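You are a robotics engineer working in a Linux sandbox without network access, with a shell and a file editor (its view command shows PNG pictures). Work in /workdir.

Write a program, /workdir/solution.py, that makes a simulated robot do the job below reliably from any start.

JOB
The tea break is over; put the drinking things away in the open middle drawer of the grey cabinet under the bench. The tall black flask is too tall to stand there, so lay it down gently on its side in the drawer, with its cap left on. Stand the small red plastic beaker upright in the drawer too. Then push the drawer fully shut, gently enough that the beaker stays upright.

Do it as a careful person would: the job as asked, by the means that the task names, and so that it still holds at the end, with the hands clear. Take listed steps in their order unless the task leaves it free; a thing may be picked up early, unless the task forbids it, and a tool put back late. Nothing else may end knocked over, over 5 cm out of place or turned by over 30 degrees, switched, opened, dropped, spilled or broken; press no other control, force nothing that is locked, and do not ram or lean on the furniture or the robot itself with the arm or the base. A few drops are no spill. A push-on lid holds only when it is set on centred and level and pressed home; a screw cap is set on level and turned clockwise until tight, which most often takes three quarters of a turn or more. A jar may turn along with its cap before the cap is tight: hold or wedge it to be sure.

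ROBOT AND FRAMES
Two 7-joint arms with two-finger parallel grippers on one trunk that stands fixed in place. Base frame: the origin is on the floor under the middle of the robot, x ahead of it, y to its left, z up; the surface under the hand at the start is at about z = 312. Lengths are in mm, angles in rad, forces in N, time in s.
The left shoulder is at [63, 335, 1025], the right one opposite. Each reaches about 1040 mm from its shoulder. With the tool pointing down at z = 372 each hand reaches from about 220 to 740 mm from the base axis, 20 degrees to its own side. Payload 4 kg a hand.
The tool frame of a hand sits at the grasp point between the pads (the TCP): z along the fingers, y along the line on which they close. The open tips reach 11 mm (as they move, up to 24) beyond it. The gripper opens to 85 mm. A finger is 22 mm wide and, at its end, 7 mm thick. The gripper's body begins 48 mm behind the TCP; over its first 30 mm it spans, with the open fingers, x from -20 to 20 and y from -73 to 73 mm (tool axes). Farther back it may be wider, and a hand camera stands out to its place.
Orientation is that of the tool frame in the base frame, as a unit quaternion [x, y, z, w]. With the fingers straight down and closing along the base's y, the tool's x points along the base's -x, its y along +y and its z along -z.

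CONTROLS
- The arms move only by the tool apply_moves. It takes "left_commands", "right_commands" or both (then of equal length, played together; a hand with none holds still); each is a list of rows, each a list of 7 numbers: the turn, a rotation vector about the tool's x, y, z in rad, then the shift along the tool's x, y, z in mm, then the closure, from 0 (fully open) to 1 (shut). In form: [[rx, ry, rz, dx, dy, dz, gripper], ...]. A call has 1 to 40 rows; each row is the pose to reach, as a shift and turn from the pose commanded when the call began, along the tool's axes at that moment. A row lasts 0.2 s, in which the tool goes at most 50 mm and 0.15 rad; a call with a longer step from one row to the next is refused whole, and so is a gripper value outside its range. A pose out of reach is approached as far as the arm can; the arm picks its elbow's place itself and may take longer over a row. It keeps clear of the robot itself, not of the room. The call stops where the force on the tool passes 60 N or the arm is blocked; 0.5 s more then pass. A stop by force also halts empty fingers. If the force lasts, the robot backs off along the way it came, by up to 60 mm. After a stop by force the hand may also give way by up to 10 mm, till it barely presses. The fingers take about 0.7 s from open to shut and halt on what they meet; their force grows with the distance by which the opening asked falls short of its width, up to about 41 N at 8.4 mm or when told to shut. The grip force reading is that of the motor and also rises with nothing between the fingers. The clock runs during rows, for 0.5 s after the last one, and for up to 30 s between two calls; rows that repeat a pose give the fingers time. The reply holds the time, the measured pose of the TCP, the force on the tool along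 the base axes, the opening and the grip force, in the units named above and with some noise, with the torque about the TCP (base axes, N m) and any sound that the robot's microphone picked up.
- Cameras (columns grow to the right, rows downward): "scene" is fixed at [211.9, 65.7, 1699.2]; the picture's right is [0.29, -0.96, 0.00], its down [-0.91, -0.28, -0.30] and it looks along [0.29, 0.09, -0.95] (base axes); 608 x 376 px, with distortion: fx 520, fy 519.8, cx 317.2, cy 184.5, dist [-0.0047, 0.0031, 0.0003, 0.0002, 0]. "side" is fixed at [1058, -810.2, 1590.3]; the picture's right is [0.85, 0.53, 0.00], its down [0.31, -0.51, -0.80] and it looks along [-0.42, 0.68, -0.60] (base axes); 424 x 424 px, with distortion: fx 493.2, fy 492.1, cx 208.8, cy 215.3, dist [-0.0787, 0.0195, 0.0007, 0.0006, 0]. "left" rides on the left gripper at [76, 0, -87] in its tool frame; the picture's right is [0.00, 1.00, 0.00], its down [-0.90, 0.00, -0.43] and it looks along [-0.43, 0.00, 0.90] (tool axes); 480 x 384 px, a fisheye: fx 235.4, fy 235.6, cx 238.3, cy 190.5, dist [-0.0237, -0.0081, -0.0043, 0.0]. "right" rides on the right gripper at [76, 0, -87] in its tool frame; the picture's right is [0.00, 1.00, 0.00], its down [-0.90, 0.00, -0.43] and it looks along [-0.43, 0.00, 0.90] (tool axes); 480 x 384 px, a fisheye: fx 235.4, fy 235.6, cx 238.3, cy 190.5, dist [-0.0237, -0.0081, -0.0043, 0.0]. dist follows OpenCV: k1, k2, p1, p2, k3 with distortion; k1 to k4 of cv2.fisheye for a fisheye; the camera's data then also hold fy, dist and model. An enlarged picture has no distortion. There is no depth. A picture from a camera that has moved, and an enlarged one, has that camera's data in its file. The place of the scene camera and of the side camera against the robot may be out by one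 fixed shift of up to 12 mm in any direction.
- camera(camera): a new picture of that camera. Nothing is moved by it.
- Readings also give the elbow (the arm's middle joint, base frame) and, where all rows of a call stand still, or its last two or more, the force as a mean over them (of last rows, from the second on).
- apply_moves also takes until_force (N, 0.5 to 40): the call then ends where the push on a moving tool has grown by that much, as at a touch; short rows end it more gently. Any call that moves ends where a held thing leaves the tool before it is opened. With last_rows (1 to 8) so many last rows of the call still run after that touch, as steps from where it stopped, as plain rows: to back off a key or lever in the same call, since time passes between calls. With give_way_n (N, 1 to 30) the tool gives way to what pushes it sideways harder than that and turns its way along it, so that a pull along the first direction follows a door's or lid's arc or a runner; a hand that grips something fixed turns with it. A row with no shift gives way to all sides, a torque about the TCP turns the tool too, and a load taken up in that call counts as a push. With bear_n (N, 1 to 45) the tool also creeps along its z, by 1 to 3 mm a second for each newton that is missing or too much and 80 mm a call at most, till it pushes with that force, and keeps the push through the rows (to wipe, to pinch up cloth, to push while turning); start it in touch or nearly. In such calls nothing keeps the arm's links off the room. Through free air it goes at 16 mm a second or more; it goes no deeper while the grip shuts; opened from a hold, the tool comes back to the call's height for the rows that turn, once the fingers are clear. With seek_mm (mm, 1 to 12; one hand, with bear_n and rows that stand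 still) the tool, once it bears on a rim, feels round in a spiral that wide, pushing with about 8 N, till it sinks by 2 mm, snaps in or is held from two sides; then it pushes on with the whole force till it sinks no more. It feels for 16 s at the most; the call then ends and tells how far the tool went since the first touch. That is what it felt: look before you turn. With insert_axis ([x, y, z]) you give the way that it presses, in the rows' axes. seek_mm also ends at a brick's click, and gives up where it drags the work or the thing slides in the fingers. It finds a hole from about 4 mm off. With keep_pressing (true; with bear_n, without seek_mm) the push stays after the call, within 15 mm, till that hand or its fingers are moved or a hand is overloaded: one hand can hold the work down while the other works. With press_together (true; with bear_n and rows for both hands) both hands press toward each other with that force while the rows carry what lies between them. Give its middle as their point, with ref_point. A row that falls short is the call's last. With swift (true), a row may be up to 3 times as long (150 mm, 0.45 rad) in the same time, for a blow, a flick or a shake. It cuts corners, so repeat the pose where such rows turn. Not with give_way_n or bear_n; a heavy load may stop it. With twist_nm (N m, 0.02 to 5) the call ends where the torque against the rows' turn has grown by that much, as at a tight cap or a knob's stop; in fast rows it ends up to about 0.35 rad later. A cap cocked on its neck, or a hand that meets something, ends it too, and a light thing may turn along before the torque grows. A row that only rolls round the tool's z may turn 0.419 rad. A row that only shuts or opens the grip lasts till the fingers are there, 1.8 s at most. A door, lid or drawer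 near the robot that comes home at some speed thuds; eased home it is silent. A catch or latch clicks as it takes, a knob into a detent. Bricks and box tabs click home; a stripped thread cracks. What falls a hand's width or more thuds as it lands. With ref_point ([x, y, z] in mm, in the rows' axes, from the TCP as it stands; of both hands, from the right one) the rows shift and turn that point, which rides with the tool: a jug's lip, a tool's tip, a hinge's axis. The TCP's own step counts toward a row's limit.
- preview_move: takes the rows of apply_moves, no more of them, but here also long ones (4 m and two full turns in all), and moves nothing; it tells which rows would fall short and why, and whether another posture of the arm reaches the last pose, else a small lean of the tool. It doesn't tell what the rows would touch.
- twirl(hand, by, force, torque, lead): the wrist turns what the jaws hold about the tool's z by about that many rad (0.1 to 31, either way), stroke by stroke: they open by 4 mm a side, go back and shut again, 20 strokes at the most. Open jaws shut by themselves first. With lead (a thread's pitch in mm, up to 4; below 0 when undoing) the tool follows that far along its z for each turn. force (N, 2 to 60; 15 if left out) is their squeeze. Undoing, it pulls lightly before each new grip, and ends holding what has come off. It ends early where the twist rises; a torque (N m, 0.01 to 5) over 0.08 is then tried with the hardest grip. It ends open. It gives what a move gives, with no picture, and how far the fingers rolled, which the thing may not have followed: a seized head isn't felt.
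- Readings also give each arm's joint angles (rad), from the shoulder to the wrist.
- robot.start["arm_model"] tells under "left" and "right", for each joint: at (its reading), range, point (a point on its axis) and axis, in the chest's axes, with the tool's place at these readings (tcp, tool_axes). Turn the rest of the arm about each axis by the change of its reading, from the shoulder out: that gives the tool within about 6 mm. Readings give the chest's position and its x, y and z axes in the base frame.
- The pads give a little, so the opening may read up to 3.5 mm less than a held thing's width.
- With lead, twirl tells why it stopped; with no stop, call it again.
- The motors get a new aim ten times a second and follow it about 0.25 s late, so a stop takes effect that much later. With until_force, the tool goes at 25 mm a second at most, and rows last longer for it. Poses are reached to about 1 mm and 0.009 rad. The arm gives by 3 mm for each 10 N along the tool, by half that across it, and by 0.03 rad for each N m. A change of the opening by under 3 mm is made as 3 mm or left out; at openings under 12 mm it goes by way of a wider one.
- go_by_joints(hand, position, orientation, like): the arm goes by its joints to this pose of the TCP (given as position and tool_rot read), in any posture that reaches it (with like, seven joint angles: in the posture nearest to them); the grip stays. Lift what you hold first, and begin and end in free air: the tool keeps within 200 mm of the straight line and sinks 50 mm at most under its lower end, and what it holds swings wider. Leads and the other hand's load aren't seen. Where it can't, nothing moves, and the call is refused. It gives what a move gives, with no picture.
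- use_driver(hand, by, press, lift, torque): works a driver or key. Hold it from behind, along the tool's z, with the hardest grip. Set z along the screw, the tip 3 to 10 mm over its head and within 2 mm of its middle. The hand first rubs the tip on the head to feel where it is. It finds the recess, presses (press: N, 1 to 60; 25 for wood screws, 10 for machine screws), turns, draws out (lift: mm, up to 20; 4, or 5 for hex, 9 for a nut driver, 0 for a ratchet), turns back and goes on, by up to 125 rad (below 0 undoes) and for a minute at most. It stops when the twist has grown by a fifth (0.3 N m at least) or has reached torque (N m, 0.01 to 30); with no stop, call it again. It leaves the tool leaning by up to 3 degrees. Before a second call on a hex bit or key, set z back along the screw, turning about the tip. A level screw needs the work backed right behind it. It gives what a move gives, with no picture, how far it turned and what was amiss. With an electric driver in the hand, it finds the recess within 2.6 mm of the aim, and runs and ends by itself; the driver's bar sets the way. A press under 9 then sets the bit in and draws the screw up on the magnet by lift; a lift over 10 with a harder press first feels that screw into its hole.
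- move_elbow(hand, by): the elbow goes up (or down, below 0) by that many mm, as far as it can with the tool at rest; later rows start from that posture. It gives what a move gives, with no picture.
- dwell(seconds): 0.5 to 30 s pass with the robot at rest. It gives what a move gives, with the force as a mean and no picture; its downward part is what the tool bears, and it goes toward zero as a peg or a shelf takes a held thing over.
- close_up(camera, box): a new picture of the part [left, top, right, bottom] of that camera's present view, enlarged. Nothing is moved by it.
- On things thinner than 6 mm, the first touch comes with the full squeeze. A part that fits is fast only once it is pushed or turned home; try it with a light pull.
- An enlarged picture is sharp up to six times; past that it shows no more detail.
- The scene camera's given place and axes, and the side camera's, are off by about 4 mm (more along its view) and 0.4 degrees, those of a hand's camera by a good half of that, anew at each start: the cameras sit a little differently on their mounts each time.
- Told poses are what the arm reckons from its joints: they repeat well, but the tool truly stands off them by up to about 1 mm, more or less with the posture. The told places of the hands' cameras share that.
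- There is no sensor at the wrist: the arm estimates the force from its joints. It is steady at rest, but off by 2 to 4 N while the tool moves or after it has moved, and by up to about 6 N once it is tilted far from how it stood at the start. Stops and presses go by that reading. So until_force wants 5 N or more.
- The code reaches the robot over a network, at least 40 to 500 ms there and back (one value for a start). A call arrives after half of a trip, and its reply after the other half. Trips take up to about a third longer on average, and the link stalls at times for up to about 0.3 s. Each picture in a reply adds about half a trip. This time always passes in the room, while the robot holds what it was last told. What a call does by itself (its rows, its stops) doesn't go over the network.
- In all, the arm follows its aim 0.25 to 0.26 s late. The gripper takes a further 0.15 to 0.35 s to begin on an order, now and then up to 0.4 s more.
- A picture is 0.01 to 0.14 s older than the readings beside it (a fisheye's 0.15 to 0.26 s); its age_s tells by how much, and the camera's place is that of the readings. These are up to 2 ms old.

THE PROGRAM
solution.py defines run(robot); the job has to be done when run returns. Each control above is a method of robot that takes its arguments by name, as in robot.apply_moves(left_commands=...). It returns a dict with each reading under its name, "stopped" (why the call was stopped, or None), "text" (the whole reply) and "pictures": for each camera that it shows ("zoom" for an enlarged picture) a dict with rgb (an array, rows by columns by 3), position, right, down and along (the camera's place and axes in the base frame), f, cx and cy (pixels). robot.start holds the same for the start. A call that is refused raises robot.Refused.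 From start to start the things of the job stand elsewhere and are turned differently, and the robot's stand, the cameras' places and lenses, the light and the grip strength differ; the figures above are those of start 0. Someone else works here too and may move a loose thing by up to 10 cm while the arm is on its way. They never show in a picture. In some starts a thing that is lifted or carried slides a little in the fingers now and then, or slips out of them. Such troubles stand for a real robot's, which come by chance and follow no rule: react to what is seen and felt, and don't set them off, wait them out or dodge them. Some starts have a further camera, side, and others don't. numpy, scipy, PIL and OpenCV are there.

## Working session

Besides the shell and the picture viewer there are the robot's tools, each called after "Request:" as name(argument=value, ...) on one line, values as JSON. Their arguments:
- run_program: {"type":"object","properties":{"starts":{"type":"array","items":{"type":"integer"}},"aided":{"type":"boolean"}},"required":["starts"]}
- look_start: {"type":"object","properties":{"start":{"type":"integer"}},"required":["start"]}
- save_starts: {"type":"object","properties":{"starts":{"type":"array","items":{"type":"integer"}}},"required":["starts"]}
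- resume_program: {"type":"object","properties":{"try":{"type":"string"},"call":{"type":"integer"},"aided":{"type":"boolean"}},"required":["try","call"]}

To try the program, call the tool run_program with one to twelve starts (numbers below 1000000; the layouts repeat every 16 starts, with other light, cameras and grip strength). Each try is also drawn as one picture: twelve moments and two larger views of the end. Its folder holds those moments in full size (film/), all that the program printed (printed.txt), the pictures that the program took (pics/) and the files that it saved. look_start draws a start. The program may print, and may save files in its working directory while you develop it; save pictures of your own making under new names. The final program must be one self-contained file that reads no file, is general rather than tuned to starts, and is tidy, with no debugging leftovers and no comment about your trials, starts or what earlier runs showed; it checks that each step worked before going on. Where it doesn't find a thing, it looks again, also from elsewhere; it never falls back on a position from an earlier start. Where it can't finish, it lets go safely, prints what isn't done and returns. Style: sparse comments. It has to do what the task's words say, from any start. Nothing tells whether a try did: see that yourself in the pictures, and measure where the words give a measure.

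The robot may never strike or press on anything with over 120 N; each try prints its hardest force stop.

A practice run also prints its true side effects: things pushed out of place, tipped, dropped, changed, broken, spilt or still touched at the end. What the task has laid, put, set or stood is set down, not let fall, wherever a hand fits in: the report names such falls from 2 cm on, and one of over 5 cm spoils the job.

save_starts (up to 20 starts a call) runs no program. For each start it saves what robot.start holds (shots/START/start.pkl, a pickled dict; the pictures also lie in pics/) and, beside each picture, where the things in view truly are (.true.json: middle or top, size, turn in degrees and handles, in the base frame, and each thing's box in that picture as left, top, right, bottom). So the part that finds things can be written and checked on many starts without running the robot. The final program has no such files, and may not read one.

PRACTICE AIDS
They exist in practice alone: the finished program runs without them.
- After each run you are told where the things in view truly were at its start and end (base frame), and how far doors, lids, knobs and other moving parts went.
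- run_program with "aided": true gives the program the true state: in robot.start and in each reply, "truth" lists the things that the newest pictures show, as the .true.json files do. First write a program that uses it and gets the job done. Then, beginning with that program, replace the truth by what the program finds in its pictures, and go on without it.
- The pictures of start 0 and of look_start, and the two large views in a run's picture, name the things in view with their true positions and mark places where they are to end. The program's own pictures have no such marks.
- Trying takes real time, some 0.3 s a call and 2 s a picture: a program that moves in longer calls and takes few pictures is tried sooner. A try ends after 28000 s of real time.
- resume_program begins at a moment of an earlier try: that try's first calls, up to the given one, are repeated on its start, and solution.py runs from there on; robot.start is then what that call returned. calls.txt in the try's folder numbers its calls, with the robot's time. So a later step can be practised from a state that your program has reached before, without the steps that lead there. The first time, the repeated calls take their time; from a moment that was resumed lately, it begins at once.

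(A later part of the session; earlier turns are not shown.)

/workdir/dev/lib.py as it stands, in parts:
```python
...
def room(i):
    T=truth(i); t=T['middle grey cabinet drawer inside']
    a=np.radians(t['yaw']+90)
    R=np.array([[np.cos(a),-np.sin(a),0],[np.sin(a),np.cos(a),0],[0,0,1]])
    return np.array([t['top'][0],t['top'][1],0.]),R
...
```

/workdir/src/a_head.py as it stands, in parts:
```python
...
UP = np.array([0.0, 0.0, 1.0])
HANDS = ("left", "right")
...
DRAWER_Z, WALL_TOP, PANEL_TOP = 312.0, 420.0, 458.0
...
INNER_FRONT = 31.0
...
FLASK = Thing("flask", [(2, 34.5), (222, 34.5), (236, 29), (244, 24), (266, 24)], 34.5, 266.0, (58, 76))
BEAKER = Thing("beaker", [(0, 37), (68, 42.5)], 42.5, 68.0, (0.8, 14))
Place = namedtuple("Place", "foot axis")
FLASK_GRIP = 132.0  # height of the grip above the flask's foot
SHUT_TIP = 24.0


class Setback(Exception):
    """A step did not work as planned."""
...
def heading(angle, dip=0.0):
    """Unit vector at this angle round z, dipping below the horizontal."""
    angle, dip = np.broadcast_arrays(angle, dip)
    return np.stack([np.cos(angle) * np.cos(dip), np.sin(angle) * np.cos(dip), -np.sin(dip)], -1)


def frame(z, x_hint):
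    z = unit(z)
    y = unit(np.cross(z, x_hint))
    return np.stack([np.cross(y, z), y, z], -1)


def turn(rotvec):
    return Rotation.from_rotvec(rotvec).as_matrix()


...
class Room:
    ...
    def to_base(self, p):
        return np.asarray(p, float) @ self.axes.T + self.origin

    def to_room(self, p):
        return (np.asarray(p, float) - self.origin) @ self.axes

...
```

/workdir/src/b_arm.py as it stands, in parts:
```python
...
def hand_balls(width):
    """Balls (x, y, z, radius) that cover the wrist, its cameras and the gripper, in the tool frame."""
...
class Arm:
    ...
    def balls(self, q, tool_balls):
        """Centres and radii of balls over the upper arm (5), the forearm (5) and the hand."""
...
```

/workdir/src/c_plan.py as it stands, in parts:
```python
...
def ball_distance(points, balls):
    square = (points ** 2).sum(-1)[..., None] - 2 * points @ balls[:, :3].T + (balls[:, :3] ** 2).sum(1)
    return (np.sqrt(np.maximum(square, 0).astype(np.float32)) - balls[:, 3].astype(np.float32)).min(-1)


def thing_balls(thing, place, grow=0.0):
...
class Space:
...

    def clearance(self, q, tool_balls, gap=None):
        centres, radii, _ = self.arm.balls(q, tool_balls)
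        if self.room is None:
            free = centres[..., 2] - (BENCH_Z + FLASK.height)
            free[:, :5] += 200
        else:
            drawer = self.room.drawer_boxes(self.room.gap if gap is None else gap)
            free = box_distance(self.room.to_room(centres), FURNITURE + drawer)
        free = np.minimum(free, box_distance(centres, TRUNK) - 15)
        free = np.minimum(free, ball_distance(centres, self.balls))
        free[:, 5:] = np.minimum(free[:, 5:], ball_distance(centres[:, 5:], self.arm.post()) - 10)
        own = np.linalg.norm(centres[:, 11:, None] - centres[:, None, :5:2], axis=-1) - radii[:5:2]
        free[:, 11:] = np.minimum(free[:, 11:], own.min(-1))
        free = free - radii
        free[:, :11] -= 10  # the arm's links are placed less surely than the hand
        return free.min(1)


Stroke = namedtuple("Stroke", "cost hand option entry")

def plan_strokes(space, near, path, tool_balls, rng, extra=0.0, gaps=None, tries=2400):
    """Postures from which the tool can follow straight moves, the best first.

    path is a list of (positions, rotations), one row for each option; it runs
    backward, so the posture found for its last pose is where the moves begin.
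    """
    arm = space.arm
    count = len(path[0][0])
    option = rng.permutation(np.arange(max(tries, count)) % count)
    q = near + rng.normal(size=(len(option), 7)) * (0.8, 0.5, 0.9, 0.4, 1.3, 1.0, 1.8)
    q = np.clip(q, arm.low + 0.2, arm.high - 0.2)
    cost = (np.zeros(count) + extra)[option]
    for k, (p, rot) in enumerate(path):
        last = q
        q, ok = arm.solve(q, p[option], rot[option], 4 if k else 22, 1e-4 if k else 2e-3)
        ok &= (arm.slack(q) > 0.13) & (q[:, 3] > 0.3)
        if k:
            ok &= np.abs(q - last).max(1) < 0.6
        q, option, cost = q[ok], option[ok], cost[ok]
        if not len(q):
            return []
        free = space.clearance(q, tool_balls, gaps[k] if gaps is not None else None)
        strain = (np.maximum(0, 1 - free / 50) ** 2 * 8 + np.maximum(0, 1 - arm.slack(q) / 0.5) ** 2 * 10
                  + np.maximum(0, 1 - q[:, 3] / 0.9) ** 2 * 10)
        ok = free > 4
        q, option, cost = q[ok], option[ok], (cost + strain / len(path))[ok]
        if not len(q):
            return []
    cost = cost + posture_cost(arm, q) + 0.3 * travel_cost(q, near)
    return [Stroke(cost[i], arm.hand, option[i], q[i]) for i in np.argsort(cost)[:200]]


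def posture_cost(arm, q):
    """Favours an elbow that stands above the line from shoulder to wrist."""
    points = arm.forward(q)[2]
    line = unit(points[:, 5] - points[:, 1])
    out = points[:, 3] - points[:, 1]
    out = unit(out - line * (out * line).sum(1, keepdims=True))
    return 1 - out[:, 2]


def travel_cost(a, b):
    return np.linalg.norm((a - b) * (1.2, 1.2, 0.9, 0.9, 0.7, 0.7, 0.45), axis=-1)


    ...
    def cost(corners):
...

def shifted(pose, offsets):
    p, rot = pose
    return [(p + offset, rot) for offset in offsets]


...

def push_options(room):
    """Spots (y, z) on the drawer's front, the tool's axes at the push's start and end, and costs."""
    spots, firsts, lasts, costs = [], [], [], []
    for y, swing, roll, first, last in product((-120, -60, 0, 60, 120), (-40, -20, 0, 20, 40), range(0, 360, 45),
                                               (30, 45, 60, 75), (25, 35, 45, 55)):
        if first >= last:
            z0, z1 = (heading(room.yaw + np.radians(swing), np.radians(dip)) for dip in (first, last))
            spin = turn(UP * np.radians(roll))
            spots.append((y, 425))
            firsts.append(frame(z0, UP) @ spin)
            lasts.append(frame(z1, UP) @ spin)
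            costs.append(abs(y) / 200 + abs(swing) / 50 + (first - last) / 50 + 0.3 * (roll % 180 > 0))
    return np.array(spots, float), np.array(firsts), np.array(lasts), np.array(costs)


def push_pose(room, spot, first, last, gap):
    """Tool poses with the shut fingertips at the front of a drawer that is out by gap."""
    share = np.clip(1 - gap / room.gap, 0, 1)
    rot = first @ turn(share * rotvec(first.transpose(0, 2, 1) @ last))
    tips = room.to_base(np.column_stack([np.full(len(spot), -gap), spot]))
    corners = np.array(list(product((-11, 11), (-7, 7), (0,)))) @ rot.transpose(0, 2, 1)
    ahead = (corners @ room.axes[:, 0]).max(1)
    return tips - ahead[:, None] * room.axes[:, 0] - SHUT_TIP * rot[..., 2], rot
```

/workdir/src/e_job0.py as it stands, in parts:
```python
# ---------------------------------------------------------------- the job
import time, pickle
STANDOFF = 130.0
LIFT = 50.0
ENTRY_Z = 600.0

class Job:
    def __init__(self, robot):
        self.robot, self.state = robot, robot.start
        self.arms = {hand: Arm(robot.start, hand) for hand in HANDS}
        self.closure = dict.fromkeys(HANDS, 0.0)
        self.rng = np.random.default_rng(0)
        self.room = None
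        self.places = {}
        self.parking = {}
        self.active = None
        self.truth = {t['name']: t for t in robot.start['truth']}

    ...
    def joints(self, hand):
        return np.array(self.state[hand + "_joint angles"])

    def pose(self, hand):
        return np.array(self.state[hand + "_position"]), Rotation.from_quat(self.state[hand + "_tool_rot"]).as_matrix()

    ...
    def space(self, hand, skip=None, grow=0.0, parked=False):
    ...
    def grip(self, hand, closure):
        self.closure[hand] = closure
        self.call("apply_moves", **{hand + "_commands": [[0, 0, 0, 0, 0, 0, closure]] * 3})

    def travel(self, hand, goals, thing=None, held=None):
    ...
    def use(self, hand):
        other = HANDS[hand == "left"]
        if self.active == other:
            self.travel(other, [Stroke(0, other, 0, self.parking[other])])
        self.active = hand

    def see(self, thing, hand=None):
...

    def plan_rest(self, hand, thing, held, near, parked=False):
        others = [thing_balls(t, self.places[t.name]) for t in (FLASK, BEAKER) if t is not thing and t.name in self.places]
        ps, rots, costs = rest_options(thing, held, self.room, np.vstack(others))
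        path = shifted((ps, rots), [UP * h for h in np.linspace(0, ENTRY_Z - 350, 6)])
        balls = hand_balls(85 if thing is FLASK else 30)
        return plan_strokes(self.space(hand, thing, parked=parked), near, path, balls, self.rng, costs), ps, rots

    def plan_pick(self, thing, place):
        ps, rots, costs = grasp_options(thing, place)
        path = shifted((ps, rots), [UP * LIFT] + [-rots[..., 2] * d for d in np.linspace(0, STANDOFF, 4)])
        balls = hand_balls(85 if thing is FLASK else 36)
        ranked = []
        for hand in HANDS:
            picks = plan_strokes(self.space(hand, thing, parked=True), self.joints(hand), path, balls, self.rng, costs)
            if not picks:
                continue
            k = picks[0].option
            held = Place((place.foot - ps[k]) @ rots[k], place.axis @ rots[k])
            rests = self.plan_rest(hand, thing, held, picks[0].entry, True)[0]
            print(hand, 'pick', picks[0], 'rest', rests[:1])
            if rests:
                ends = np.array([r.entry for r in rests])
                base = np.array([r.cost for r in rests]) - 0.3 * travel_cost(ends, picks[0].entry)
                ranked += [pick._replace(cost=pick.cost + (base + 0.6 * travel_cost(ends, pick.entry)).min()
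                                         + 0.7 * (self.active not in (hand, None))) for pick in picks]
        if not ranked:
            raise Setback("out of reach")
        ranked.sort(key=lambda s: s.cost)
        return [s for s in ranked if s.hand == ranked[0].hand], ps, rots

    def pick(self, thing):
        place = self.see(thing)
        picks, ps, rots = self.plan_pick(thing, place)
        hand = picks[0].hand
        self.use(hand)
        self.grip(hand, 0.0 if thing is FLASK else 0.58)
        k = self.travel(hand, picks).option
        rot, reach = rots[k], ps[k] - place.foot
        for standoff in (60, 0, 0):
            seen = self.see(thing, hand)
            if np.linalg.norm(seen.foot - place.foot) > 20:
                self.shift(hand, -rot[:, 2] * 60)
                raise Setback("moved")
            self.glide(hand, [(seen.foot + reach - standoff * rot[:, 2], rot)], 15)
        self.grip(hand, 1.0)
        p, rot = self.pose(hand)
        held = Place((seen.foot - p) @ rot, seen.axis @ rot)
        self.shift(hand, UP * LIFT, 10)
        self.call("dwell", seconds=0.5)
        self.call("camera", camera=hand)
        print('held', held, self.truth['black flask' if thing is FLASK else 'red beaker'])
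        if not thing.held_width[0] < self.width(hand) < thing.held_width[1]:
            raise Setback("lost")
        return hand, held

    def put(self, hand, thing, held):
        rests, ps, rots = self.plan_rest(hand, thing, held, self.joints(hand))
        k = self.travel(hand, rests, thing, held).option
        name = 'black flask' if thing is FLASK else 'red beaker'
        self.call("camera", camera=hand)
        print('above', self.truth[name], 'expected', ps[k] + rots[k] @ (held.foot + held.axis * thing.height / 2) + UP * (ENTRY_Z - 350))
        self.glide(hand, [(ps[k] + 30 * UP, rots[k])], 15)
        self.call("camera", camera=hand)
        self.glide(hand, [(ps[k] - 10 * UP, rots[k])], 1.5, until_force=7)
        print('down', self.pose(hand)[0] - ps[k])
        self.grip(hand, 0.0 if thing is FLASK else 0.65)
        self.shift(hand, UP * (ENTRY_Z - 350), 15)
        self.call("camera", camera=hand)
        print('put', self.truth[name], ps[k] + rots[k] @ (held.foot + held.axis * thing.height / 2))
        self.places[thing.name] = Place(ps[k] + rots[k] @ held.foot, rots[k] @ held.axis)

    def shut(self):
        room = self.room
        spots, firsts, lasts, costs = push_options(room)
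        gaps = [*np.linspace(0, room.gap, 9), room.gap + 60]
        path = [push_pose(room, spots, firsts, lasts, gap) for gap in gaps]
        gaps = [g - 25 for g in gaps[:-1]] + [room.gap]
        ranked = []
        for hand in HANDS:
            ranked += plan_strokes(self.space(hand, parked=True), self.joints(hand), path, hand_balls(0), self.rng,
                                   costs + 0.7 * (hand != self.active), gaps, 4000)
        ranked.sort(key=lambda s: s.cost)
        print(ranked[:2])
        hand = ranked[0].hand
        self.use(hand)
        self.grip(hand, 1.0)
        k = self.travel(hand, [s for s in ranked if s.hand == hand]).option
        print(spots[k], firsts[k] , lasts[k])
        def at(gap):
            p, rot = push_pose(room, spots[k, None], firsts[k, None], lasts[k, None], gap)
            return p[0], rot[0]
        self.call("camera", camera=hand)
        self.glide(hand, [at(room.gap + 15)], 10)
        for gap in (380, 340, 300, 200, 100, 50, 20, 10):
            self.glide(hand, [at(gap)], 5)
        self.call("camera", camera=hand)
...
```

```bash
cd /workdir/src; python3 - <<'E'
s=open('e_job0.py').read()
s=s.replace("gaps = [g - 25 for g in gaps[:-1]] + [room.gap]","gaps[-1] = room.gap\n        balls = hand_balls(0)\n        balls = balls[balls[:, 2] < -10]")
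s=s.replace("path, hand_balls(0), self.rng","path, balls, self.rng")
s=s.replace("import time, pickle","import time, pickle\nnp.set_printoptions(precision=2,suppress=True,linewidth=250,legacy='1.25')")
open('e_job0.py','w').write(s)
E
cat a_head.py b_arm.py c_plan.py e_job0.py > ../solution.py; cd ../dev; python3 fake.py $(seq 0 15) 2>&1 | grep -v '^   \|^truth\|^held\|^above\|^put\|^down\|^{\|^ \[\|^end' | grep -v '^route \[' | sed 's/Stroke//g; s/array//g; s/option=[0-9]*, //g' | cut -c1-260
```

```text
===== 0
left pick (cost=0.988180624933202, hand='left', entry=([ 1.33,  1.25,  0.54,  1.45,  0.66,  1.61, -2.44])) rest [(cost=1.1482628250841371, hand='left', entry=([ 0.74,  1.19,  0.04,  1.43, -0.08,  0.52, -1.45]))]
right pick (cost=0.91973425952161, hand='right', entry=([ 0.26,  1.28, -0.13,  1.14, -1.45,  1.52,  2.41])) rest [(cost=1.1768912192208554, hand='right', entry=([ 0.48,  1.19,  0.17,  1.45, -0.31,  0.53,  0.63]))]
left pick (cost=0.5473210262828886, hand='left', entry=([ 0.19,  0.73,  0.21,  1.02, -0.14,  1.4 , -0.53])) rest [(cost=0.43416501630546833, hand='left', entry=([ 0.58,  1.12, -0.18,  1.55,  0.33,  0.51, -0.08]))]
[(cost=6.862843049933733, hand='right', entry=([-0.22,  1.84,  0.56,  1.68, -1.93,  1.43, -0.57])), (cost=6.8733999690683465, hand='right', entry=([-0.61,  1.71,  0.14,  1.66,  1.52, -0.91, -0.46]))]
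[-120.  425.] [[-0.85 -0.43  0.3 ]
time 8.1910879611969
===== 1
left pick (cost=1.0304460063082952, hand='left', entry=([ 1.3 ,  1.24,  0.4 ,  1.36,  0.98,  1.54, -2.47])) rest [(cost=1.1534190398702264, hand='left', entry=([ 0.69,  1.2 , -0.04,  1.43,  0.08,  0.52, -1.56]))]
right pick (cost=1.1392450686127715, hand='right', entry=([-0.19,  1.28, -0.54,  1.42, -1.29,  1.13,  2.58])) rest [(cost=1.2304625101989473, hand='right', entry=([ 0.47,  1.19,  0.14,  1.44, -0.25,  0.52,  0.59]))]
left pick (cost=0.5396190234913897, hand='left', entry=([ 0.08,  0.84,  0.16,  0.81, -0.12,  1.5 , -1.54])) rest [(cost=5.256952375666405, hand='left', entry=([ 0.79,  1.26, -0.01,  1.07,  0.02,  0.81, -0.63]))]
[(cost=6.554914450974403, hand='right', entry=([-0.97,  1.75, -0.27,  1.66, -1.19,  0.43, -0.58])), (cost=7.052747556515749, hand='right', entry=([-0.93,  1.74, -0.22,  1.66, -1.27,  0.48,  2.6 ]))]
[-120.  425.] [[-0.85 -0.43  0.3 ]
time 8.341550350189209
===== 2
left pick (cost=1.1923017831591958, hand='left', entry=([-1.83, -1.19, -2.6 ,  1.7 , -2.28, -1.35,  0.54])) rest [(cost=2.047713879616842, hand='left', entry=([-2.16, -1.35, -2.51,  1.19, -0.86,  0.86,  2.19]))]
right pick (cost=1.019787388879136, hand='right', entry=([ 0.51,  1.24,  0.29,  1.29, -1.92,  1.65,  2.47])) rest [(cost=1.218041356553191, hand='right', entry=([ 0.75,  1.19,  0.35,  1.55, -0.69,  0.53,  0.8 ]))]
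left pick (cost=2.7219667878067533, hand='left', entry=([-0.11,  0.85, -0.39,  0.93,  0.06,  1.14,  0.73])) rest [(cost=2.140904500232107, hand='left', entry=([ 0.72,  1.3 , -0.06,  1.05, -0.22,  0.49,  0.67]))]
[(cost=5.637432517111112, hand='right', entry=([-0.75,  1.73,  0.02,  1.74, -1.91,  0.86,  0.44])), (cost=6.992716111041801, hand='right', entry=([ 0.19,  1.63,  0.45,  2.01,  0.75, -0.93, -0.08]))]
[-120.  425.] [[-0.5  -0.71  0.5 ]
time 7.22846794128418
===== 3
left pick (cost=0.9518733777838972, hand='left', entry=([ 1.02,  1.09,  0.22,  1.94, -1.46, -1.37,  0.1 ])) rest [(cost=1.775139946247872, hand='left', entry=([ 0.71,  1.27,  0.15,  1.18, -0.22,  0.7 , -1.28]))]
right pick (cost=0.8010021702090462, hand='right', entry=([ 0.23,  1.24,  0.  ,  1.26, -1.9 ,  1.34,  2.54])) rest [(cost=1.3075114268766428, hand='right', entry=([ 0.7 ,  1.23,  0.27,  1.35, -0.44,  0.62,  0.54]))]
left pick (cost=0.5869661608942067, hand='left', entry=([ 0.09,  0.64,  0.38,  1.22, -0.23,  1.32,  1.49])) rest []
SETBACK out of reach
[{'name': 'black flask', 'centre': [707.0, 235.0, 911.0], 'size': [69.0, 69.0, 263.0], 'yaw': 13.0, 'tilt': 0, 'foot_top_z': [780.0, 1043.0], 'box': [240, 109, 265, 187]}, {'name': 'red beaker', 'centre': [643.0, 401.0, 814.0], 'size': [86.0, 84.0, 68.0], 'yaw
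time 4.202326536178589
===== 4
UNREACHED
left pick (cost=1.120608369113058, hand='left', entry=([-1.96, -1.31, -2.63,  1.2 ,  0.76,  1.68, -2.34])) rest [(cost=1.830053687015107, hand='left', entry=([-2.17, -1.34, -2.54,  1.19, -0.83,  0.85, -0.97]))]
right pick (cost=1.0221164958979125, hand='right', entry=([ 0.04,  1.28, -0.42,  1.29, -1.33,  1.25,  2.5 ])) rest [(cost=1.2049885827013733, hand='right', entry=([ 0.62,  1.17,  0.14,  1.55, -0.31,  0.45,  0.5 ]))]
left pick (cost=0.9997690107130073, hand='left', entry=([ 0.03,  0.81, -0.25,  0.88,  0.18,  1.46, -0.57])) rest []
SETBACK out of reach
[{'name': 'black flask', 'centre': [544.0, 248.0, 911.0], 'size': [69.0, 69.0, 263.0], 'yaw': 6.0, 'tilt': 0, 'foot_top_z': [780.0, 1043.0], 'box': [218, 126, 239, 192]}, {'name': 'red beaker', 'centre': [681.0, 213.0, 814.0], 'size': [86.0, 84.0, 68.0], 'yaw'
time 3.8990018367767334
===== 5
left pick (cost=0.9402750412477887, hand='left', entry=([-1.  ,  1.11, -0.22,  1.83,  1.82, -1.42, -0.25])) rest [(cost=3.786356744235006, hand='left', entry=([ 0.79,  1.28,  0.31,  1.25,  2.46, -0.51, -0.94]))]
right pick (cost=1.0235169587116162, hand='right', entry=([ 1.14,  1.11, -0.01,  1.71, -0.65, -1.32,  0.2 ])) rest [(cost=1.3789705060298534, hand='right', entry=([ 0.56,  1.24,  0.17,  1.29, -0.27,  0.64,  0.5 ]))]
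left pick (cost=0.7734322278848218, hand='left', entry=([ 0.24,  0.81, -0.06,  0.86,  0.04,  1.47, -0.98])) rest []
right pick (cost=2.1671037571970126, hand='right', entry=([ 0.64,  0.85,  0.09,  0.87, -0.24,  1.12,  0.52])) rest [(cost=0.39318042370915, hand='right', entry=([ 0.36,  1.15,  0.1 ,  1.53, -0.32,  0.12,  0.16]))]
[(cost=4.568915827994033, hand='right', entry=([-0.39,  1.65, -0.07,  1.97,  0.6 , -0.79, -2.44])), (cost=4.637463129987226, hand='right', entry=([-0.35,  1.65, -0.03,  1.97,  0.63, -0.82,  0.63]))]
[  0. 425.] [[-0.61 -0.71  0.35]
time 8.372131586074829
===== 6
UNREACHED
UNREACHED
UNREACHED
left pick (cost=0.7408636670386334, hand='left', entry=([ 1.44, -1.29,  2.4 ,  1.8 , -0.49,  1.3 ,  2.47])) rest [(cost=2.720266466906873, hand='left', entry=([ 0.99,  1.39,  0.77,  1.2 , -1.02,  0.94,  2.3 ]))]
right pick (cost=0.8495938723150871, hand='right', entry=([ 0.46,  1.29, -0.05,  1.11, -1.63,  1.45,  2.4 ])) rest [(cost=1.2493459821222914, hand='right', entry=([ 0.68,  1.23,  0.24,  1.35, -0.4 ,  0.61,  0.52]))]
left pick (cost=0.8294468898640681, hand='left', entry=([ 0.19,  0.75,  0.39,  1.01, -0.27,  1.43,  1.89])) rest []
SETBACK out of reach
[{'name': 'black flask', 'centre': [455.0, 372.0, 911.0], 'size': [69.0, 69.0, 263.0], 'yaw': -143.0, 'tilt': 0, 'foot_top_z': [780.0, 1043.0], 'box': [225, 106, 251, 182]}, {'name': 'red beaker', 'centre': [693.0, 314.0, 814.0], 'size': [86.0, 84.0, 68.0], 'y
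time 3.9049642086029053
===== 7
UNREACHED
left pick (cost=0.945495799451805, hand='left', entry=([-1.94, -1.24, -2.58,  1.48,  0.62,  1.6 , -2.45])) rest [(cost=3.7819042126241684, hand='left', entry=([-2.16, -1.34, -2.54,  1.25, -1.07,  0.65, -0.77]))]
right pick (cost=0.7807381216331686, hand='right', entry=([ 0.46,  1.26,  0.06,  1.19, -1.68,  1.55,  2.45])) rest [(cost=1.1889781753865478, hand='right', entry=([ 0.63,  1.2 ,  0.33,  1.49, -0.62,  0.55,  0.82]))]
left pick (cost=1.1668799207432135, hand='left', entry=([ 0.17,  0.87, -0.03,  0.74,  0.02,  1.53, -1.58])) rest []
SETBACK out of reach
[{'name': 'black flask', 'centre': [455.0, 336.0, 911.0], 'size': [69.0, 69.0, 263.0], 'yaw': 167.0, 'tilt': 0, 'foot_top_z': [780.0, 1043.0], 'box': [191, 87, 211, 157]}, {'name': 'red beaker', 'centre': [725.0, 209.0, 814.0], 'size': [86.0, 84.0, 68.0], 'yaw
time 4.014840126037598
===== 8
left pick (cost=1.2224813398793517, hand='left', entry=([ 1.28,  1.24,  0.48,  1.42,  0.71,  1.65, -2.47])) rest []
right pick (cost=0.8371578959890333, hand='right', entry=([ 0.29,  1.29, -0.03,  1.11, -1.52,  1.59,  2.39])) rest [(cost=1.191858268183037, hand='right', entry=([ 0.5 ,  1.21,  0.27,  1.41, -0.47,  0.58,  0.78]))]
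left pick (cost=2.131440817491925, hand='left', entry=([ 0.35,  1.02,  0.15,  0.42, -0.13,  1.7 ,  1.64])) rest []
right pick (cost=2.852351016597771, hand='right', entry=([ 0.64,  0.92,  0.25,  0.73, -0.34,  1.19,  0.43])) rest [(cost=0.44677749432360775, hand='right', entry=([ 0.14,  1.17, -0.01,  1.45, -0.54,  0.23,  0.9 ]))]
[(cost=4.03968120142676, hand='right', entry=([-0.75,  1.7 ,  0.02,  1.64, -1.8 ,  0.84,  0.27])), (cost=4.226446548759034, hand='right', entry=([-0.02,  1.75,  0.53,  1.92, -2.3 ,  1.27,  0.02]))]
[-60. 425.] [[-0.5  -0.71  0.5 ]
time 8.03295350074768
===== 9
left pick (cost=1.1315425948374993, hand='left', entry=([ 1.18,  1.29,  0.72,  1.5 ,  0.47,  1.58, -2.35])) rest [(cost=1.4235652448538498, hand='left', entry=([ 0.76,  1.26,  0.08,  1.21, -0.13,  0.68, -1.42]))]
right pick (cost=0.9148616968793115, hand='right', entry=([ 0.56,  1.28,  0.06,  1.12, -1.75,  1.49,  2.41])) rest [(cost=1.188533268578526, hand='right', entry=([ 0.74,  1.19,  0.34,  1.55, -0.67,  0.52,  0.78]))]
left pick (cost=0.6118536705232165, hand='left', entry=([ 0.19,  0.8 ,  0.17,  0.88, -0.12,  1.47, -0.75])) rest []
SETBACK out of reach
[{'name': 'black flask', 'centre': [441.0, 393.0, 911.0], 'size': [69.0, 69.0, 263.0], 'yaw': -118.0, 'tilt': 0, 'foot_top_z': [780.0, 1043.0], 'box': [240, 110, 266, 183]}, {'name': 'red beaker', 'centre': [695.0, 224.0, 814.0], 'size': [86.0, 84.0, 68.0], 'y
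time 4.635549068450928
===== 10
left pick (cost=1.2263321301136383, hand='left', entry=([ 1.36,  1.29,  0.61,  1.35,  0.61,  1.63, -2.36])) rest [(cost=3.3737260968939475, hand='left', entry=([ 0.74,  1.26,  0.04,  1.27, -0.13,  0.41, -1.41]))]
right pick (cost=0.9858458897860606, hand='right', entry=([ 0.18,  1.3 , -0.22,  1.13, -1.35,  1.49,  2.39])) rest [(cost=1.1796419571553975, hand='right', entry=([ 0.54,  1.18,  0.17,  1.49, -0.34,  0.5 ,  0.61]))]
left pick (cost=0.5766742976025143, hand='left', entry=([ 0.01,  0.73,  0.08,  1.02, -0.05,  1.4 ,  0.4 ])) rest []
SETBACK out of reach
[{'name': 'black flask', 'centre': [499.0, 252.0, 911.0], 'size': [69.0, 69.0, 263.0], 'yaw': -12.0, 'tilt': 0, 'foot_top_z': [780.0, 1043.0], 'box': [223, 124, 244, 193]}, {'name': 'red beaker', 'centre': [664.0, 378.0, 814.0], 'size': [86.0, 84.0, 68.0], 'ya
time 4.351061820983887
===== 11
UNREACHED
UNREACHED
left pick (cost=0.8315791781318546, hand='left', entry=([ 0.42,  1.1 ,  0.03,  1.77, -0.06, -1.3 , -0.01])) rest [(cost=1.6514636823974245, hand='left', entry=([ 0.77,  1.27,  0.03,  1.18, -0.05,  0.69,  0.07]))]
right pick (cost=1.1827555729121433, hand='right', entry=([-2.18, -1.26, -2.41,  1.69, -0.48, -0.99, -0.48])) rest [(cost=1.3914605705589411, hand='right', entry=([-2.28, -1.27, -2.47,  1.58, -1.12,  0.72, -0.42]))]
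right pick (cost=2.7844066047945817, hand='right', entry=([ 0.19,  0.84, -0.07,  0.9 , -0.05,  1.08,  0.31])) rest [(cost=0.6208284037526658, hand='right', entry=([ 0.7 ,  1.09,  0.21,  1.81,  0.04,  0.53, -2.53]))]
[(cost=6.133639444780883, hand='right', entry=([ 0.92,  1.68, -0.56,  1.  ,  1.17,  0.92,  0.53])), (cost=6.647501507381676, hand='right', entry=([ 1.03,  1.62, -0.29,  1.01, -2.31, -0.78,  0.65]))]
[120. 425.] [[-0.68  0.71  0.18]
time 8.636072158813477
===== 12
left pick (cost=1.0067986104810698, hand='left', entry=([ 1.27,  1.3 ,  0.74,  1.48,  0.52,  1.52, -2.33])) rest [(cost=3.352782706920794, hand='left', entry=([ 0.74,  1.26,  0.04,  1.27, -0.13,  0.41, -1.41]))]
right pick (cost=1.227119153460591, hand='right', entry=([-1.83, -1.16, -2.59,  2.08, -0.02, -1.59, -0.5 ])) rest [(cost=1.6068808974976392, hand='right', entry=([-2.38, -1.29, -2.5 ,  1.46,  2.13, -0.75,  1.09]))]
left pick (cost=0.795939998447389, hand='left', entry=([ 0.58,  0.68,  0.57,  1.18, -0.35,  1.37,  0.65])) rest []
right pick (cost=2.16490499190009, hand='right', entry=([ 0.7 ,  0.82, -0.12,  0.93, -0.01,  1.06,  0.29])) rest [(cost=0.43228309236935053, hand='right', entry=([ 0.16,  1.14, -0.11,  1.56, -0.14,  0.11,  0.47]))]
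[(cost=4.053583169456714, hand='right', entry=([-0.62,  1.74,  0.15,  1.77,  1.16, -1.03,  0.39])), (cost=4.137706546443433, hand='right', entry=([-0.43,  1.78,  0.33,  1.77,  1.07, -1.26,  0.27]))]
[-60. 425.] [[ 0.5   0.71  0.5 ]
time 9.50778841972351
===== 13
left pick (cost=1.036544220071159, hand='left', entry=([-0.99,  1.08, -0.16,  2.07,  1.61, -1.43,  0.  ])) rest [(cost=1.9631980796738655, hand='left', entry=([ 0.67,  1.27, -0.11,  1.2 ,  0.17,  0.68,  1.52]))]
right pick (cost=0.9463583625245456, hand='right', entry=([ 0.57,  1.19,  0.26,  1.44, -2.24,  1.44,  2.59])) rest [(cost=1.2399727371419464, hand='right', entry=([ 0.72,  1.18,  0.31,  1.55, -0.63,  0.51,  0.75]))]
left pick (cost=1.8437884155185422, hand='left', entry=([ 0.36,  1.  ,  0.1 ,  0.47, -0.09,  1.67,  1.61])) rest []
right pick (cost=2.411769634312581, hand='right', entry=([ 0.64,  0.87,  0.23,  0.82, -0.33,  1.14,  0.44])) rest [(cost=0.451764047821358, hand='right', entry=([ 0.58,  1.12,  0.28,  1.69, -0.57,  0.07, -0.1 ]))]
[(cost=4.7710223992717555, hand='right', entry=([-0.18,  1.89,  0.59,  1.75,  0.91, -1.55,  0.04])), (cost=4.9982737460119875, hand='right', entry=([-0.24,  1.86,  0.54,  1.75,  0.95, -1.49,  0.09]))]
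[-120.  425.] [[ 0.5   0.71  0.5 ]
time 8.586829423904419
===== 14
UNREACHED
left pick (cost=1.0039756799630484, hand='left', entry=([-1.91, -1.25, -2.51,  1.56,  0.47,  1.63, -2.44])) rest [(cost=1.4611163176226025, hand='left', entry=([-2.12, -1.29, -2.51,  1.41, -0.97,  0.76, -0.8 ]))]
right pick (cost=1.1864527134666811, hand='right', entry=([ 0.28,  1.39, -0.61,  1.06, -1.05,  1.22,  2.29])) rest [(cost=1.1583817193486483, hand='right', entry=([ 0.47,  1.19,  0.15,  1.44, -0.28,  0.53,  0.61]))]
left pick (cost=0.9663212789412698, hand='left', entry=([-0.07,  0.85, -0.28,  0.82,  0.21,  1.5 , -1.17])) rest [(cost=0.501016283285838, hand='left', entry=([ 0.57,  1.12, -0.19,  1.55,  0.36,  0.51, -0.1 ]))]
[(cost=6.624558210753373, hand='right', entry=([-0.62,  1.71,  0.12,  1.67, -1.61,  0.89,  2.68])), (cost=6.886289184810244, hand='right', entry=([-0.79,  1.71, -0.06,  1.66, -1.46,  0.67,  0.32]))]
[-120.  425.] [[ 0.85  0.43  0.3 ]
time 8.423133850097656
===== 15
UNREACHED
left pick (cost=0.7872234508811786, hand='left', entry=([ 0.57,  1.25,  0.67,  1.65,  0.44,  1.55, -2.44])) rest [(cost=1.1359460487181958, hand='left', entry=([-0.01,  1.17,  0.09,  1.52, -0.19,  0.46, -1.35]))]
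right pick (cost=1.0218356769870423, hand='right', entry=([ 1.17,  1.15,  0.03,  1.54,  0.45, -1.17, -0.21])) rest []
left pick (cost=0.5931283164186892, hand='left', entry=([-0.49,  0.56,  0.23,  1.34, -0.13,  1.26, -2.25])) rest [(cost=0.38401129727531413, hand='left', entry=([-0.1 ,  1.11, -0.06,  1.54,  0.11,  0.5 , -2.29]))]
[(cost=4.4330414841658605, hand='left', entry=([ 0.52,  1.79, -0.57,  0.75,  1.11,  1.25,  0.35])), (cost=4.551751639619047, hand='left', entry=([ 0.92,  1.66,  0.29,  1.03,  0.04,  0.87, -2.49]))]
[  0. 425.] [[ 0.   -1.    0.  ]
time 8.899346590042114
```

```bash
cd /workdir/src; python3 - <<'E'
s=open('c_plan.py').read()
a=s.index('def shifted(pose'); b=s.index('def push_pose')
s=s[:a]+'''def grasps(thing, standing):
    """Ways to hold the thing, as its place in the tool frame, each with a cost."""
    if thing is FLASK:
        axes = [(0.0, heading(0.0)), (2.5, heading(0.0, 0.2)) if standing else (0.5, heading(np.pi))]
        return [(cost, Place(-FLASK_GRIP * axis, axis)) for cost, axis in axes]
    ways = []
    for lean, side in product((0, 15, -15, 30, -30), (1, -1)):
        axis = turn((0, np.radians(lean), 0)) @ -UP
        pinch = np.array([0, side * PINCH_RADIUS, SHUT_TIP - PINCH_DEPTH / 2])
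        ways.append((abs(lean) / 12, Place(pinch - (BEAKER.height - PINCH_DEPTH / 2) * axis, axis)))
    return ways


def holding(held, feet, axes, hints):
    """Tool poses that bring a held thing to these places; the hints set the roll about its axis."""
    own = frame(held.axis, UP if abs(held.axis[2]) < 0.7 else (0, 1, 0))
    rots = frame(axes, hints) @ own.T
    return feet - rots @ held.foot, rots


def pick_options(held, place):
    across = frame(place.axis, UP if abs(place.axis[2]) < 0.7 else (1, 0, 0))
    hints = heading(np.radians(np.arange(0, 360, 10))) @ across.T
    return holding(held, place.foot, np.tile(place.axis, (len(hints), 1)), hints)


def rest_options(thing, held, room, taken):
    """Tool poses that rest the held thing on the drawer's floor, clear of the balls taken."""
    front = INNER_FRONT - room.gap
    places, hints, costs = [], [], []
    if thing is FLASK:
        # Along the runners, so that it does not roll when the drawer moves.
        for y, way, roll in product((-65, -45, 45, 65), (1, -1), np.radians((0, -12, 12))):
            axis = way * room.axes[:, 0]
            centre = room.to_base(((front - 44) / 2, y, DRAWER_Z + FLASK.radius))
            places.append(Place(centre - axis * FLASK.height / 2, axis))
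            hints.append(turn(axis * roll) @ -UP)
            costs.append((65 - abs(y)) / 20 + 6 * abs(roll))
    else:
        for x, y, angle in product(np.linspace(front + 75, -120, 4), (-98, -80, -40, 0, 40, 80, 98), range(0, 360, 20)):
            places.append(Place(room.to_base((x, y, DRAWER_Z)), UP))
            hints.append(heading(np.radians(angle)))
            costs.append(abs(abs(y) - 80) / 80)
    apart = np.array([(ball_distance(b[:, :3], taken) - b[:, 3]).min() for b in (thing_balls(thing, p) for p in places)])
    ok = apart > 8
    feet, axes = np.array(places).transpose(1, 0, 2)
    costs = np.array(costs) + np.maximum(0, 50 - apart) / 10
    return (*holding(held, feet[ok], axes[ok], np.array(hints)[ok]), costs[ok])


def push_options(room, rng, count=5000):
    """Spots (y, z) on the drawer's front, the tool's axes at the push's start and end, and costs."""
    y = rng.uniform(-140, 140, count)
    swing = rng.uniform(-0.7, 0.7, count)
    first_swing = swing + rng.uniform(-0.5, 0.5, count)
    dip = rng.uniform(0.4, 1.0, count)
    first_dip = rng.uniform(dip, 1.52)
    spin = turn(UP * rng.integers(8, size=(count, 1)) * np.pi / 4)
    firsts = frame(heading(room.yaw + first_swing, first_dip), UP) @ spin
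    lasts = frame(heading(room.yaw + swing, dip), UP) @ spin
    costs = np.abs(y) / 200 + np.abs(swing) + np.abs(swing - first_swing) + 0.5 * (first_dip - dip)
    return np.column_stack([y, np.full(count, PUSH_Z)]), firsts, lasts, costs + 0.5 * np.abs(spin[:, 0, 1])


'''+s[b:]
s=s.replace('''    def clearance(self, q, tool_balls, gap=None):
        centres''','''    def clearance(self, q, tool_balls, gap=None, gripper_weight=1.0):
        centres''')
s=s.replace('''than the hand
''','''than the hand
        free[:, 10:] *= np.where(tool_balls[:, 2] > -120, gripper_weight, 1)
''')
s=s.replace("gaps[k] if gaps is not None else None)","gaps[k] if gaps is not None else None, 2.0)").replace("ok = free > 4","ok = free > 8")
s=s.replace("    return 1 - out[:, 2]\n","    return 1 - out[:, 2] + 0.1 * q[:, 2] ** 2\n").replace("above the line from shoulder to wrist.","above the line from shoulder to wrist, and an untwisted upper arm.")
s=s.replace('''    count = len(path[0][0])
''','''    count = len(path[0][0])
    if not count:
        return []
''')
s=s.replace("q = near + rng.normal(size=(len(option), 7)) * (0.8, 0.5, 0.9, 0.4, 1.3, 1.0, 1.8)","q = (0.2, 1.0, 0, 1.4, 0, 0.5, 0) + rng.normal(size=(len(option), 7)) * (0.8, 0.4, 0.7, 0.4, 1.3, 1.0, 1.8)")
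open('c_plan.py','w').write(s)
s=open('a_head.py').read()
s=s.replace("SHUT_TIP = 24.0\n","PINCH_RADIUS, PINCH_DEPTH = 39.5, 28.0  # the beaker is taken by its wall\nSHUT_TIP = 24.0  # how far the shut fingers reach beyond the TCP\nPUSH_Z = 425.0\n")
open('a_head.py','w').write(s)
s=open('e_job0.py').read()
a=s.index('    def plan_rest'); b=s.index('        rot, reach = rots[k]')
s=s[:a]+'''    def plan_rest(self, hand, thing, held, near, parked=False):
        """Ways down into the drawer with the held thing."""
        other = BEAKER if thing is FLASK else FLASK
        taken = [thing_balls(other, place) for place in (self.places[other.name], self.booked.get(other.name)) if place]
        ps, rots, costs = rest_options(thing, held, self.room, np.vstack(taken))
        path = [(ps + UP * h, rots) for h in np.linspace(0, DESCENT, 6)]
        balls = hand_balls(85 if thing is FLASK else 36)
        return plan_strokes(self.space(hand, thing, parked=parked), near, path, balls, self.rng, costs, tries=1200)

    def plan_pick(self, thing):
        """The best way to hold the thing, and ways to pick it up so, from which it can be put down."""
        place = self.places[thing.name]
        balls = hand_balls(85 if thing is FLASK else 36)
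        best = None
        for (extra, held), hand in product(grasps(thing, place.axis[2] > 0.7), HANDS):
            if best and extra + 2 > best[0][0].cost:
                break
            ps, rots = pick_options(held, place)
            path = [(ps + UP * LIFT, rots)] + [(ps - rots[..., 2] * d, rots) for d in np.linspace(0, STANDOFF, 4)]
            extra += 0.5 * (self.active not in (hand, None))
            picks = plan_strokes(self.space(hand, thing, parked=True), self.joints(hand), path, balls, self.rng, extra, tries=1000)
            rests = picks and self.plan_rest(hand, thing, held, None, True)
            if not rests:
                continue
            ends, costs = np.array([r.entry for r in rests]), np.array([r.cost for r in rests])
            totals = [costs + pick.cost + 0.5 * travel_cost(ends, pick.entry) for pick in picks]
            order = np.argsort([total.min() for total in totals])
            print(thing.name, hand, extra, 'pick', picks[order[0]].cost, 'total', totals[order[0]].min())
            if not best or totals[order[0]].min() < best[0][0].cost:
                best = [picks[i]._replace(cost=totals[i].min()) for i in order], held, rests[totals[order[0]].argmin()]
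        if not best:
            raise Setback("out of reach")
        return best

    def pick(self, thing):
        place = self.see(thing)
        if thing is FLASK:
            _, held, rest = self.plan_pick(BEAKER)
            self.booked[BEAKER.name] = Place(rest.pose[0] + rest.pose[1] @ held.foot, UP)
            print('booked', self.room.to_room(self.booked['beaker'].foot))
        picks, held, _ = self.plan_pick(thing)
        hand = picks[0].hand
        self.use(hand)
        self.grip(hand, 0.0 if thing is FLASK else 0.58)
        rot = self.travel(hand, picks).pose[1]
        reach = -rot @ held.foot
'''+s[b:].split('\n',1)[1]
s=s.replace('''        rests, ps, rots = self.plan_rest(hand, thing, held, self.joints(hand))
        k = self.travel(hand, rests, thing, held).option
''','''        rest = self.travel(hand, self.plan_rest(hand, thing, held, self.joints(hand)), thing, held)
        print('rest', rest.cost, self.room.to_room(rest.pose[0]))
        ps, rots, k = [rest.pose[0]], [rest.pose[1]], 0
''')
s=s.replace("ENTRY_Z = 600.0","DESCENT = 250.0").replace("(ENTRY_Z - 350)","DESCENT").replace("self.parking = {}","self.parking = {}\n        self.booked = {}").replace("push_options(room)","push_options(room, self.rng)").replace("Stroke(0, other, 0, self.parking[other])","Stroke(0, other, 0, None, self.parking[other])")
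s=s.replace("print(ranked[:2])","print('push', ranked[0].cost, ranked[0].hand, ranked[0].entry, costs[ranked[0].option])").replace("print(spots[k], firsts[k] , lasts[k])","print('push', spots[k], firsts[k][:,2]@room.axes , lasts[k][:,2]@room.axes, lasts[k][:,0]@room.axes)")
open('e_job0.py','w').write(s)
s=open('c_plan.py').read()
s=s.replace('"cost hand option entry"','"cost hand option pose entry"')
s=s.replace('''    cost = cost + posture_cost(arm, q) + 0.3 * travel_cost(q, near)
    return [Stroke(cost[i], arm.hand, option[i], q[i]) for i in np.argsort(cost)[:200]]''','''    cost = cost + posture_cost(arm, q) + (0 if near is None else 0.3 * travel_cost(q, near))
    p, rot = path[0]
    return [Stroke(cost[i], arm.hand, option[i], (p[option[i]], rot[option[i]]), q[i]) for i in np.argsort(cost)[:200]]''')
open('c_plan.py','w').write(s)
E
cat a_head.py b_arm.py c_plan.py e_job0.py > ../solution.py; cd ../dev; python3 fake.py $(seq 0 15) 2>&1 | grep -v '^   \|^truth\|^held\|^above\|^put\|^down\|^{\|^ \[\|^end\|^UNR' | grep -v '^route \[' | sed -E 's/([0-9]\.[0-9]{2})[0-9]+/\1/g' | cut -c1-200 | tr '\n' ';' | sed 's/=====/\n/g'
```

```text
 0;beaker left 0.0 pick 0.46 total 1.08;booked [-236.   80.  312.];flask left 0.0 pick 1.43 total 4.73;flask right 0.0 pick 0.91 total 1.72;rest 0.52 [-207.3   -64.38  346.17];beaker left 0.5 pick 0.95 total 1.53;rest 0.31 [-196.62   76.52  375.7 ];push 3.83 right [-0.49  1.72  0.25  1.71  1.36 -1.03  0.33] 0.98;push [-126.78  425.  ] [ 0.65  0.2  -0.73] [ 0.75  0.12 -0.65] [0.64 0.1  0.76];time 8.70;
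 1;beaker left 0.0 pick 0.64 total 1.39;booked [-236.   80.  312.];flask left 0.0 pick 1.33 total 4.60;flask right 0.0 pick 1.01 total 1.91;rest 0.50 [-207.3   -64.08  346.3 ];beaker left 0.5 pick 1.11 total 1.84;rest 0.39 [-196.69   76.22  375.8 ];push 4.04 right [-0.42  1.79  0.23  1.75 -1.64  1.04 -0.27] 1.07;push [ -8.58 425.  ] [ 0.61  0.43 -0.67] [ 0.82  0.13 -0.56] [-0.5   0.63 -0.59];time 8.13;
 2;beaker left 1.25 pick 2.05 total 3.15;booked [-236.   40.  312.];flask right 0.0 pick 0.82 total 4.62;flask right 2.5 pick 3.43 total 7.08;rest 3.53 [-206.8   -64.68  346.04];beaker left 1.75 pick 2.55 total 3.72;beaker left 1.75 pick 2.57 total 3.74;beaker left 1.75 pick 2.46 total 3.09;rest 0.38 [-195.97   79.07  375.3 ];push 3.33 right [-0.42  1.82  0.35  1.77 -1.95  1.29  0.38] 0.58;push [-54.51 425.  ] [ 0.72  0.14 -0.68] [ 0.81 -0.02 -0.59] [-0.59  0.02 -0.81];time 9.41;
 3;beaker left 0.0 pick 0.61 total 1.31;booked [-294.   80.  312.];flask right 0.0 pick 0.90 total 2.46;rest 1.24 [-207.1   -64.95  346.2 ];beaker left 0.5 pick 1.10 total 1.72;rest 0.37 [-256.13   89.97  376.2 ];push 3.55 right [-0.09  1.76  0.32  1.93 -2.34  1.27  0.25] 0.32;push [-47.25 425.  ] [ 0.61  0.03 -0.79] [ 0.65 -0.01 -0.76] [-0.76  0.01 -0.65];time 7.20;
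 4;beaker left 0.0 pick 0.73 total 1.42;booked [-294.   80.  312.];flask right 0.0 pick 0.82 total 1.66;rest 0.54 [-207.5   -65.62  347.01];beaker left 0.5 pick 1.22 total 1.78;rest 0.31 [-256.18   90.05  376.1 ];push 3.68 right [-0.25  1.73  0.4   1.83 -1.98  1.18  0.34] 0.71;push [-51.2 425. ] [ 0.58  0.2  -0.79] [ 0.8   0.12 -0.59] [-0.59 -0.09 -0.81];time 7.05;
 5;beaker left 0.0 pick 0.55 total 1.28;booked [-294.   80.  312.];flask right 0.0 pick 0.92 total 3.96;rest 2.65 [-207.4   -65.65  346.81];beaker left 0.5 pick 1.02 total 1.81;rest 0.57 [-261.67  102.79  375.9 ];push 3.26 right [-0.18  1.62  0.21  1.89 -2.23  0.9   0.3 ] 0.43;push [-19.75 425.  ] [ 0.49  0.08 -0.87] [ 0.78  0.05 -0.63] [-0.62 -0.04 -0.78];time 8.70;
 6;beaker left 0.0 pick 0.59 total 1.23;booked [-294.   80.  312.];flask right 0.0 pick 0.84 total 2.25;rest 1.16 [-207.4   -64.91  346.15];beaker left 0.5 pick 1.11 total 1.69;rest 0.33 [-255.95   90.21  376.2 ];push 3.55 right [-0.09  1.76  0.32  1.94 -2.34  1.27  0.25] 0.32;push [-47.25 425.  ] [ 0.61  0.03 -0.79] [ 0.65 -0.01 -0.76] [-0.76  0.01 -0.65];time 6.39;
 7;beaker left 0.0 pick 0.86 total 1.69;booked [-294.   80.  312.];flask right 0.0 pick 0.78 total 1.78;rest 0.73 [-207.8   -65.09  346.53];beaker left 0.5 pick 1.36 total 2.17;beaker left 0.5 pick 1.36 total 2.22;rest 0.56 [-203.81  102.61  376.2 ];push 3.26 right [-0.03  1.73  0.39  2.03 -2.42  1.2   0.16] 0.35;push [ -7.91 425.  ] [ 0.47 -0.02 -0.88] [ 0.84 -0.05 -0.55] [-0.55  0.03 -0.84];time 6.71;
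 8;beaker left 1.25 pick 2.05 total 3.84;beaker left 1.25 pick 1.98 total 3.51;beaker left 1.25 pick 1.86 total 2.44;booked [-236.   80.  312.];flask right 0.0 pick 0.79 total 2.41;rest 1.37 [-207.3   -64.87  346.56];beaker left 1.75 pick 2.48 total 3.67;beaker left 1.75 pick 2.45 total 3.59;beaker left 1.75 pick 2.36 total 3.03;rest 0.37 [-198.64   93.1   375.4 ];push 3.24 right [-0.32  1.59  0.16  1.92 -2.23  0.77  0.43] 0.43;push [ 15.49 425.  ] [ 0.43  0.06 -0.9 ] [ 0.78 -0.   -0.63] [-0.63  0.   -0.78];time 10.36;
 9;beaker left 0.0 pick 0.59 total 1.23;booked [-294.   80.  312.];flask right 0.0 pick 0.84 total 1.66;rest 0.56 [-207.4   -64.97  346.28];beaker left 0.5 pick 1.10 total 1.66;rest 0.32 [-255.76   90.3   375.5 ];push 3.68 right [-0.25  1.73  0.4   1.83 -1.98  1.18  0.34] 0.71;push [-51.2 425. ] [ 0.58  0.2  -0.79] [ 0.8   0.12 -0.59] [-0.59 -0.09 -0.81];time 7.11;
 10;beaker left 0.0 pick 0.49 total 1.41;booked [-294.   80.  312.];flask right 0.0 pick 0.85 total 1.84;rest 0.73 [-207.2   -64.85  346.34];beaker left 0.5 pick 1.01 total 1.88;rest 0.66 [-260.86  102.65  375.8 ];push 3.25 right [-0.39  1.7   0.27  1.85 -2.11  1.08  0.33] 0.32;push [-47.25 425.  ] [ 0.61  0.03 -0.79] [ 0.65 -0.01 -0.76] [-0.76  0.01 -0.65];time 6.53;
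 11;beaker right 1.25 pick 2.99 total 3.74;beaker right 1.25 pick 2.95 total 3.67;beaker right 1.25 pick 2.82 total 3.53;beaker right 1.25 pick 2.85 total 3.64;booked [-294.   80.  312.];flask left 0.0 pick 0.90 total 2.44;flask right 0.0 pick 0.99 total 1.58;rest 0.38 [-207.1   -64.92  346.38];beaker right 1.25 pick 2.87 total 3.55;beaker right 1.25 pick 2.67 total 3.37;beaker right 1.25 pick 2.62 total 3.40;beaker right 1.25 pick 2.59 total 3.35;rest 0.47 [-266.     53.15  375.2 ];push 4.40 right [ 0.92  1.67 -0.55  1.03 -2.   -0.91  0.44] 1.36;push [106.61 425.  ] [ 0.26 -0.02 -0.97] [ 0.91  0.14 -0.4 ] [0.39 0.06 0.92];time 13.79;
 12;beaker left 0.0 pick 0.47 total 1.24;booked [-236.   80.  312.];flask right 0.0 pick 0.93 total 1.99;rest 0.77 [-207.4   -64.95  346.8 ];beaker left 0.5 pick 0.98 total 1.76;rest 0.54 [-261.5   102.43  376.  ];push 3.40 right [-0.36  1.66  0.34  1.74 -2.03  1.03  0.13] 0.75;push [-97.49 425.  ] [ 0.58  0.03 -0.82] [ 0.84 -0.01 -0.55] [-0.55  0.01 -0.84];time 7.23;
 13;beaker left 0.0 pick 1.75 total 2.47;beaker left 0.0 pick 1.76 total 2.45;booked [-178.   80.  312.];flask right 0.0 pick 0.93 total 1.80;rest 0.49 [-207.4   -65.86  346.58];beaker left 0.5 pick 2.25 total 2.95;beaker left 0.5 pick 2.29 total 2.97;rest 0.36 [-203.17  102.03  375.7 ];push 3.24 right [-0.27  1.84  0.5   1.75 -2.09  1.44  0.18] 0.61;push [-99.1 425. ] [ 0.7   0.07 -0.71] [ 0.74  0.03 -0.67] [-0.67 -0.03 -0.74];time 9.01;
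 14;beaker left 0.0 pick 0.72 total 1.45;booked [-236.   80.  312.];flask left 0.0 pick 1.46 total 4.76;flask right 0.0 pick 0.85 total 1.63;rest 0.50 [-207.9   -64.91  346.45];beaker left 0.5 pick 1.21 total 1.91;rest 0.38 [-196.59   76.44  376.  ];push 4.39 right [-0.22  1.68  0.17  2.07  0.69 -1.    0.52] 0.81;push [-74.03 425.  ] [ 0.45  0.03 -0.89] [ 0.9  -0.03 -0.44] [ 0.44 -0.01  0.9 ];time 8.03;
 15;beaker left 0.0 pick 0.35 total 0.92;booked [-236.  -80.  312.];flask left 0.0 pick 0.79 total 1.61;rest 0.46 [-207.4    65.27  346.67];beaker left 0.0 pick 0.54 total 1.08;rest 0.29 [-203.    -49.84  376.1 ];push 2.12 left [ 0.77  1.85 -0.23  0.6   0.72  1.37  0.37] 0.75;push [ 58.15 425.  ] [ 0.66  0.02 -0.75] [ 0.79  0.16 -0.59] [-0.58 -0.11 -0.81];time 8.27;
```

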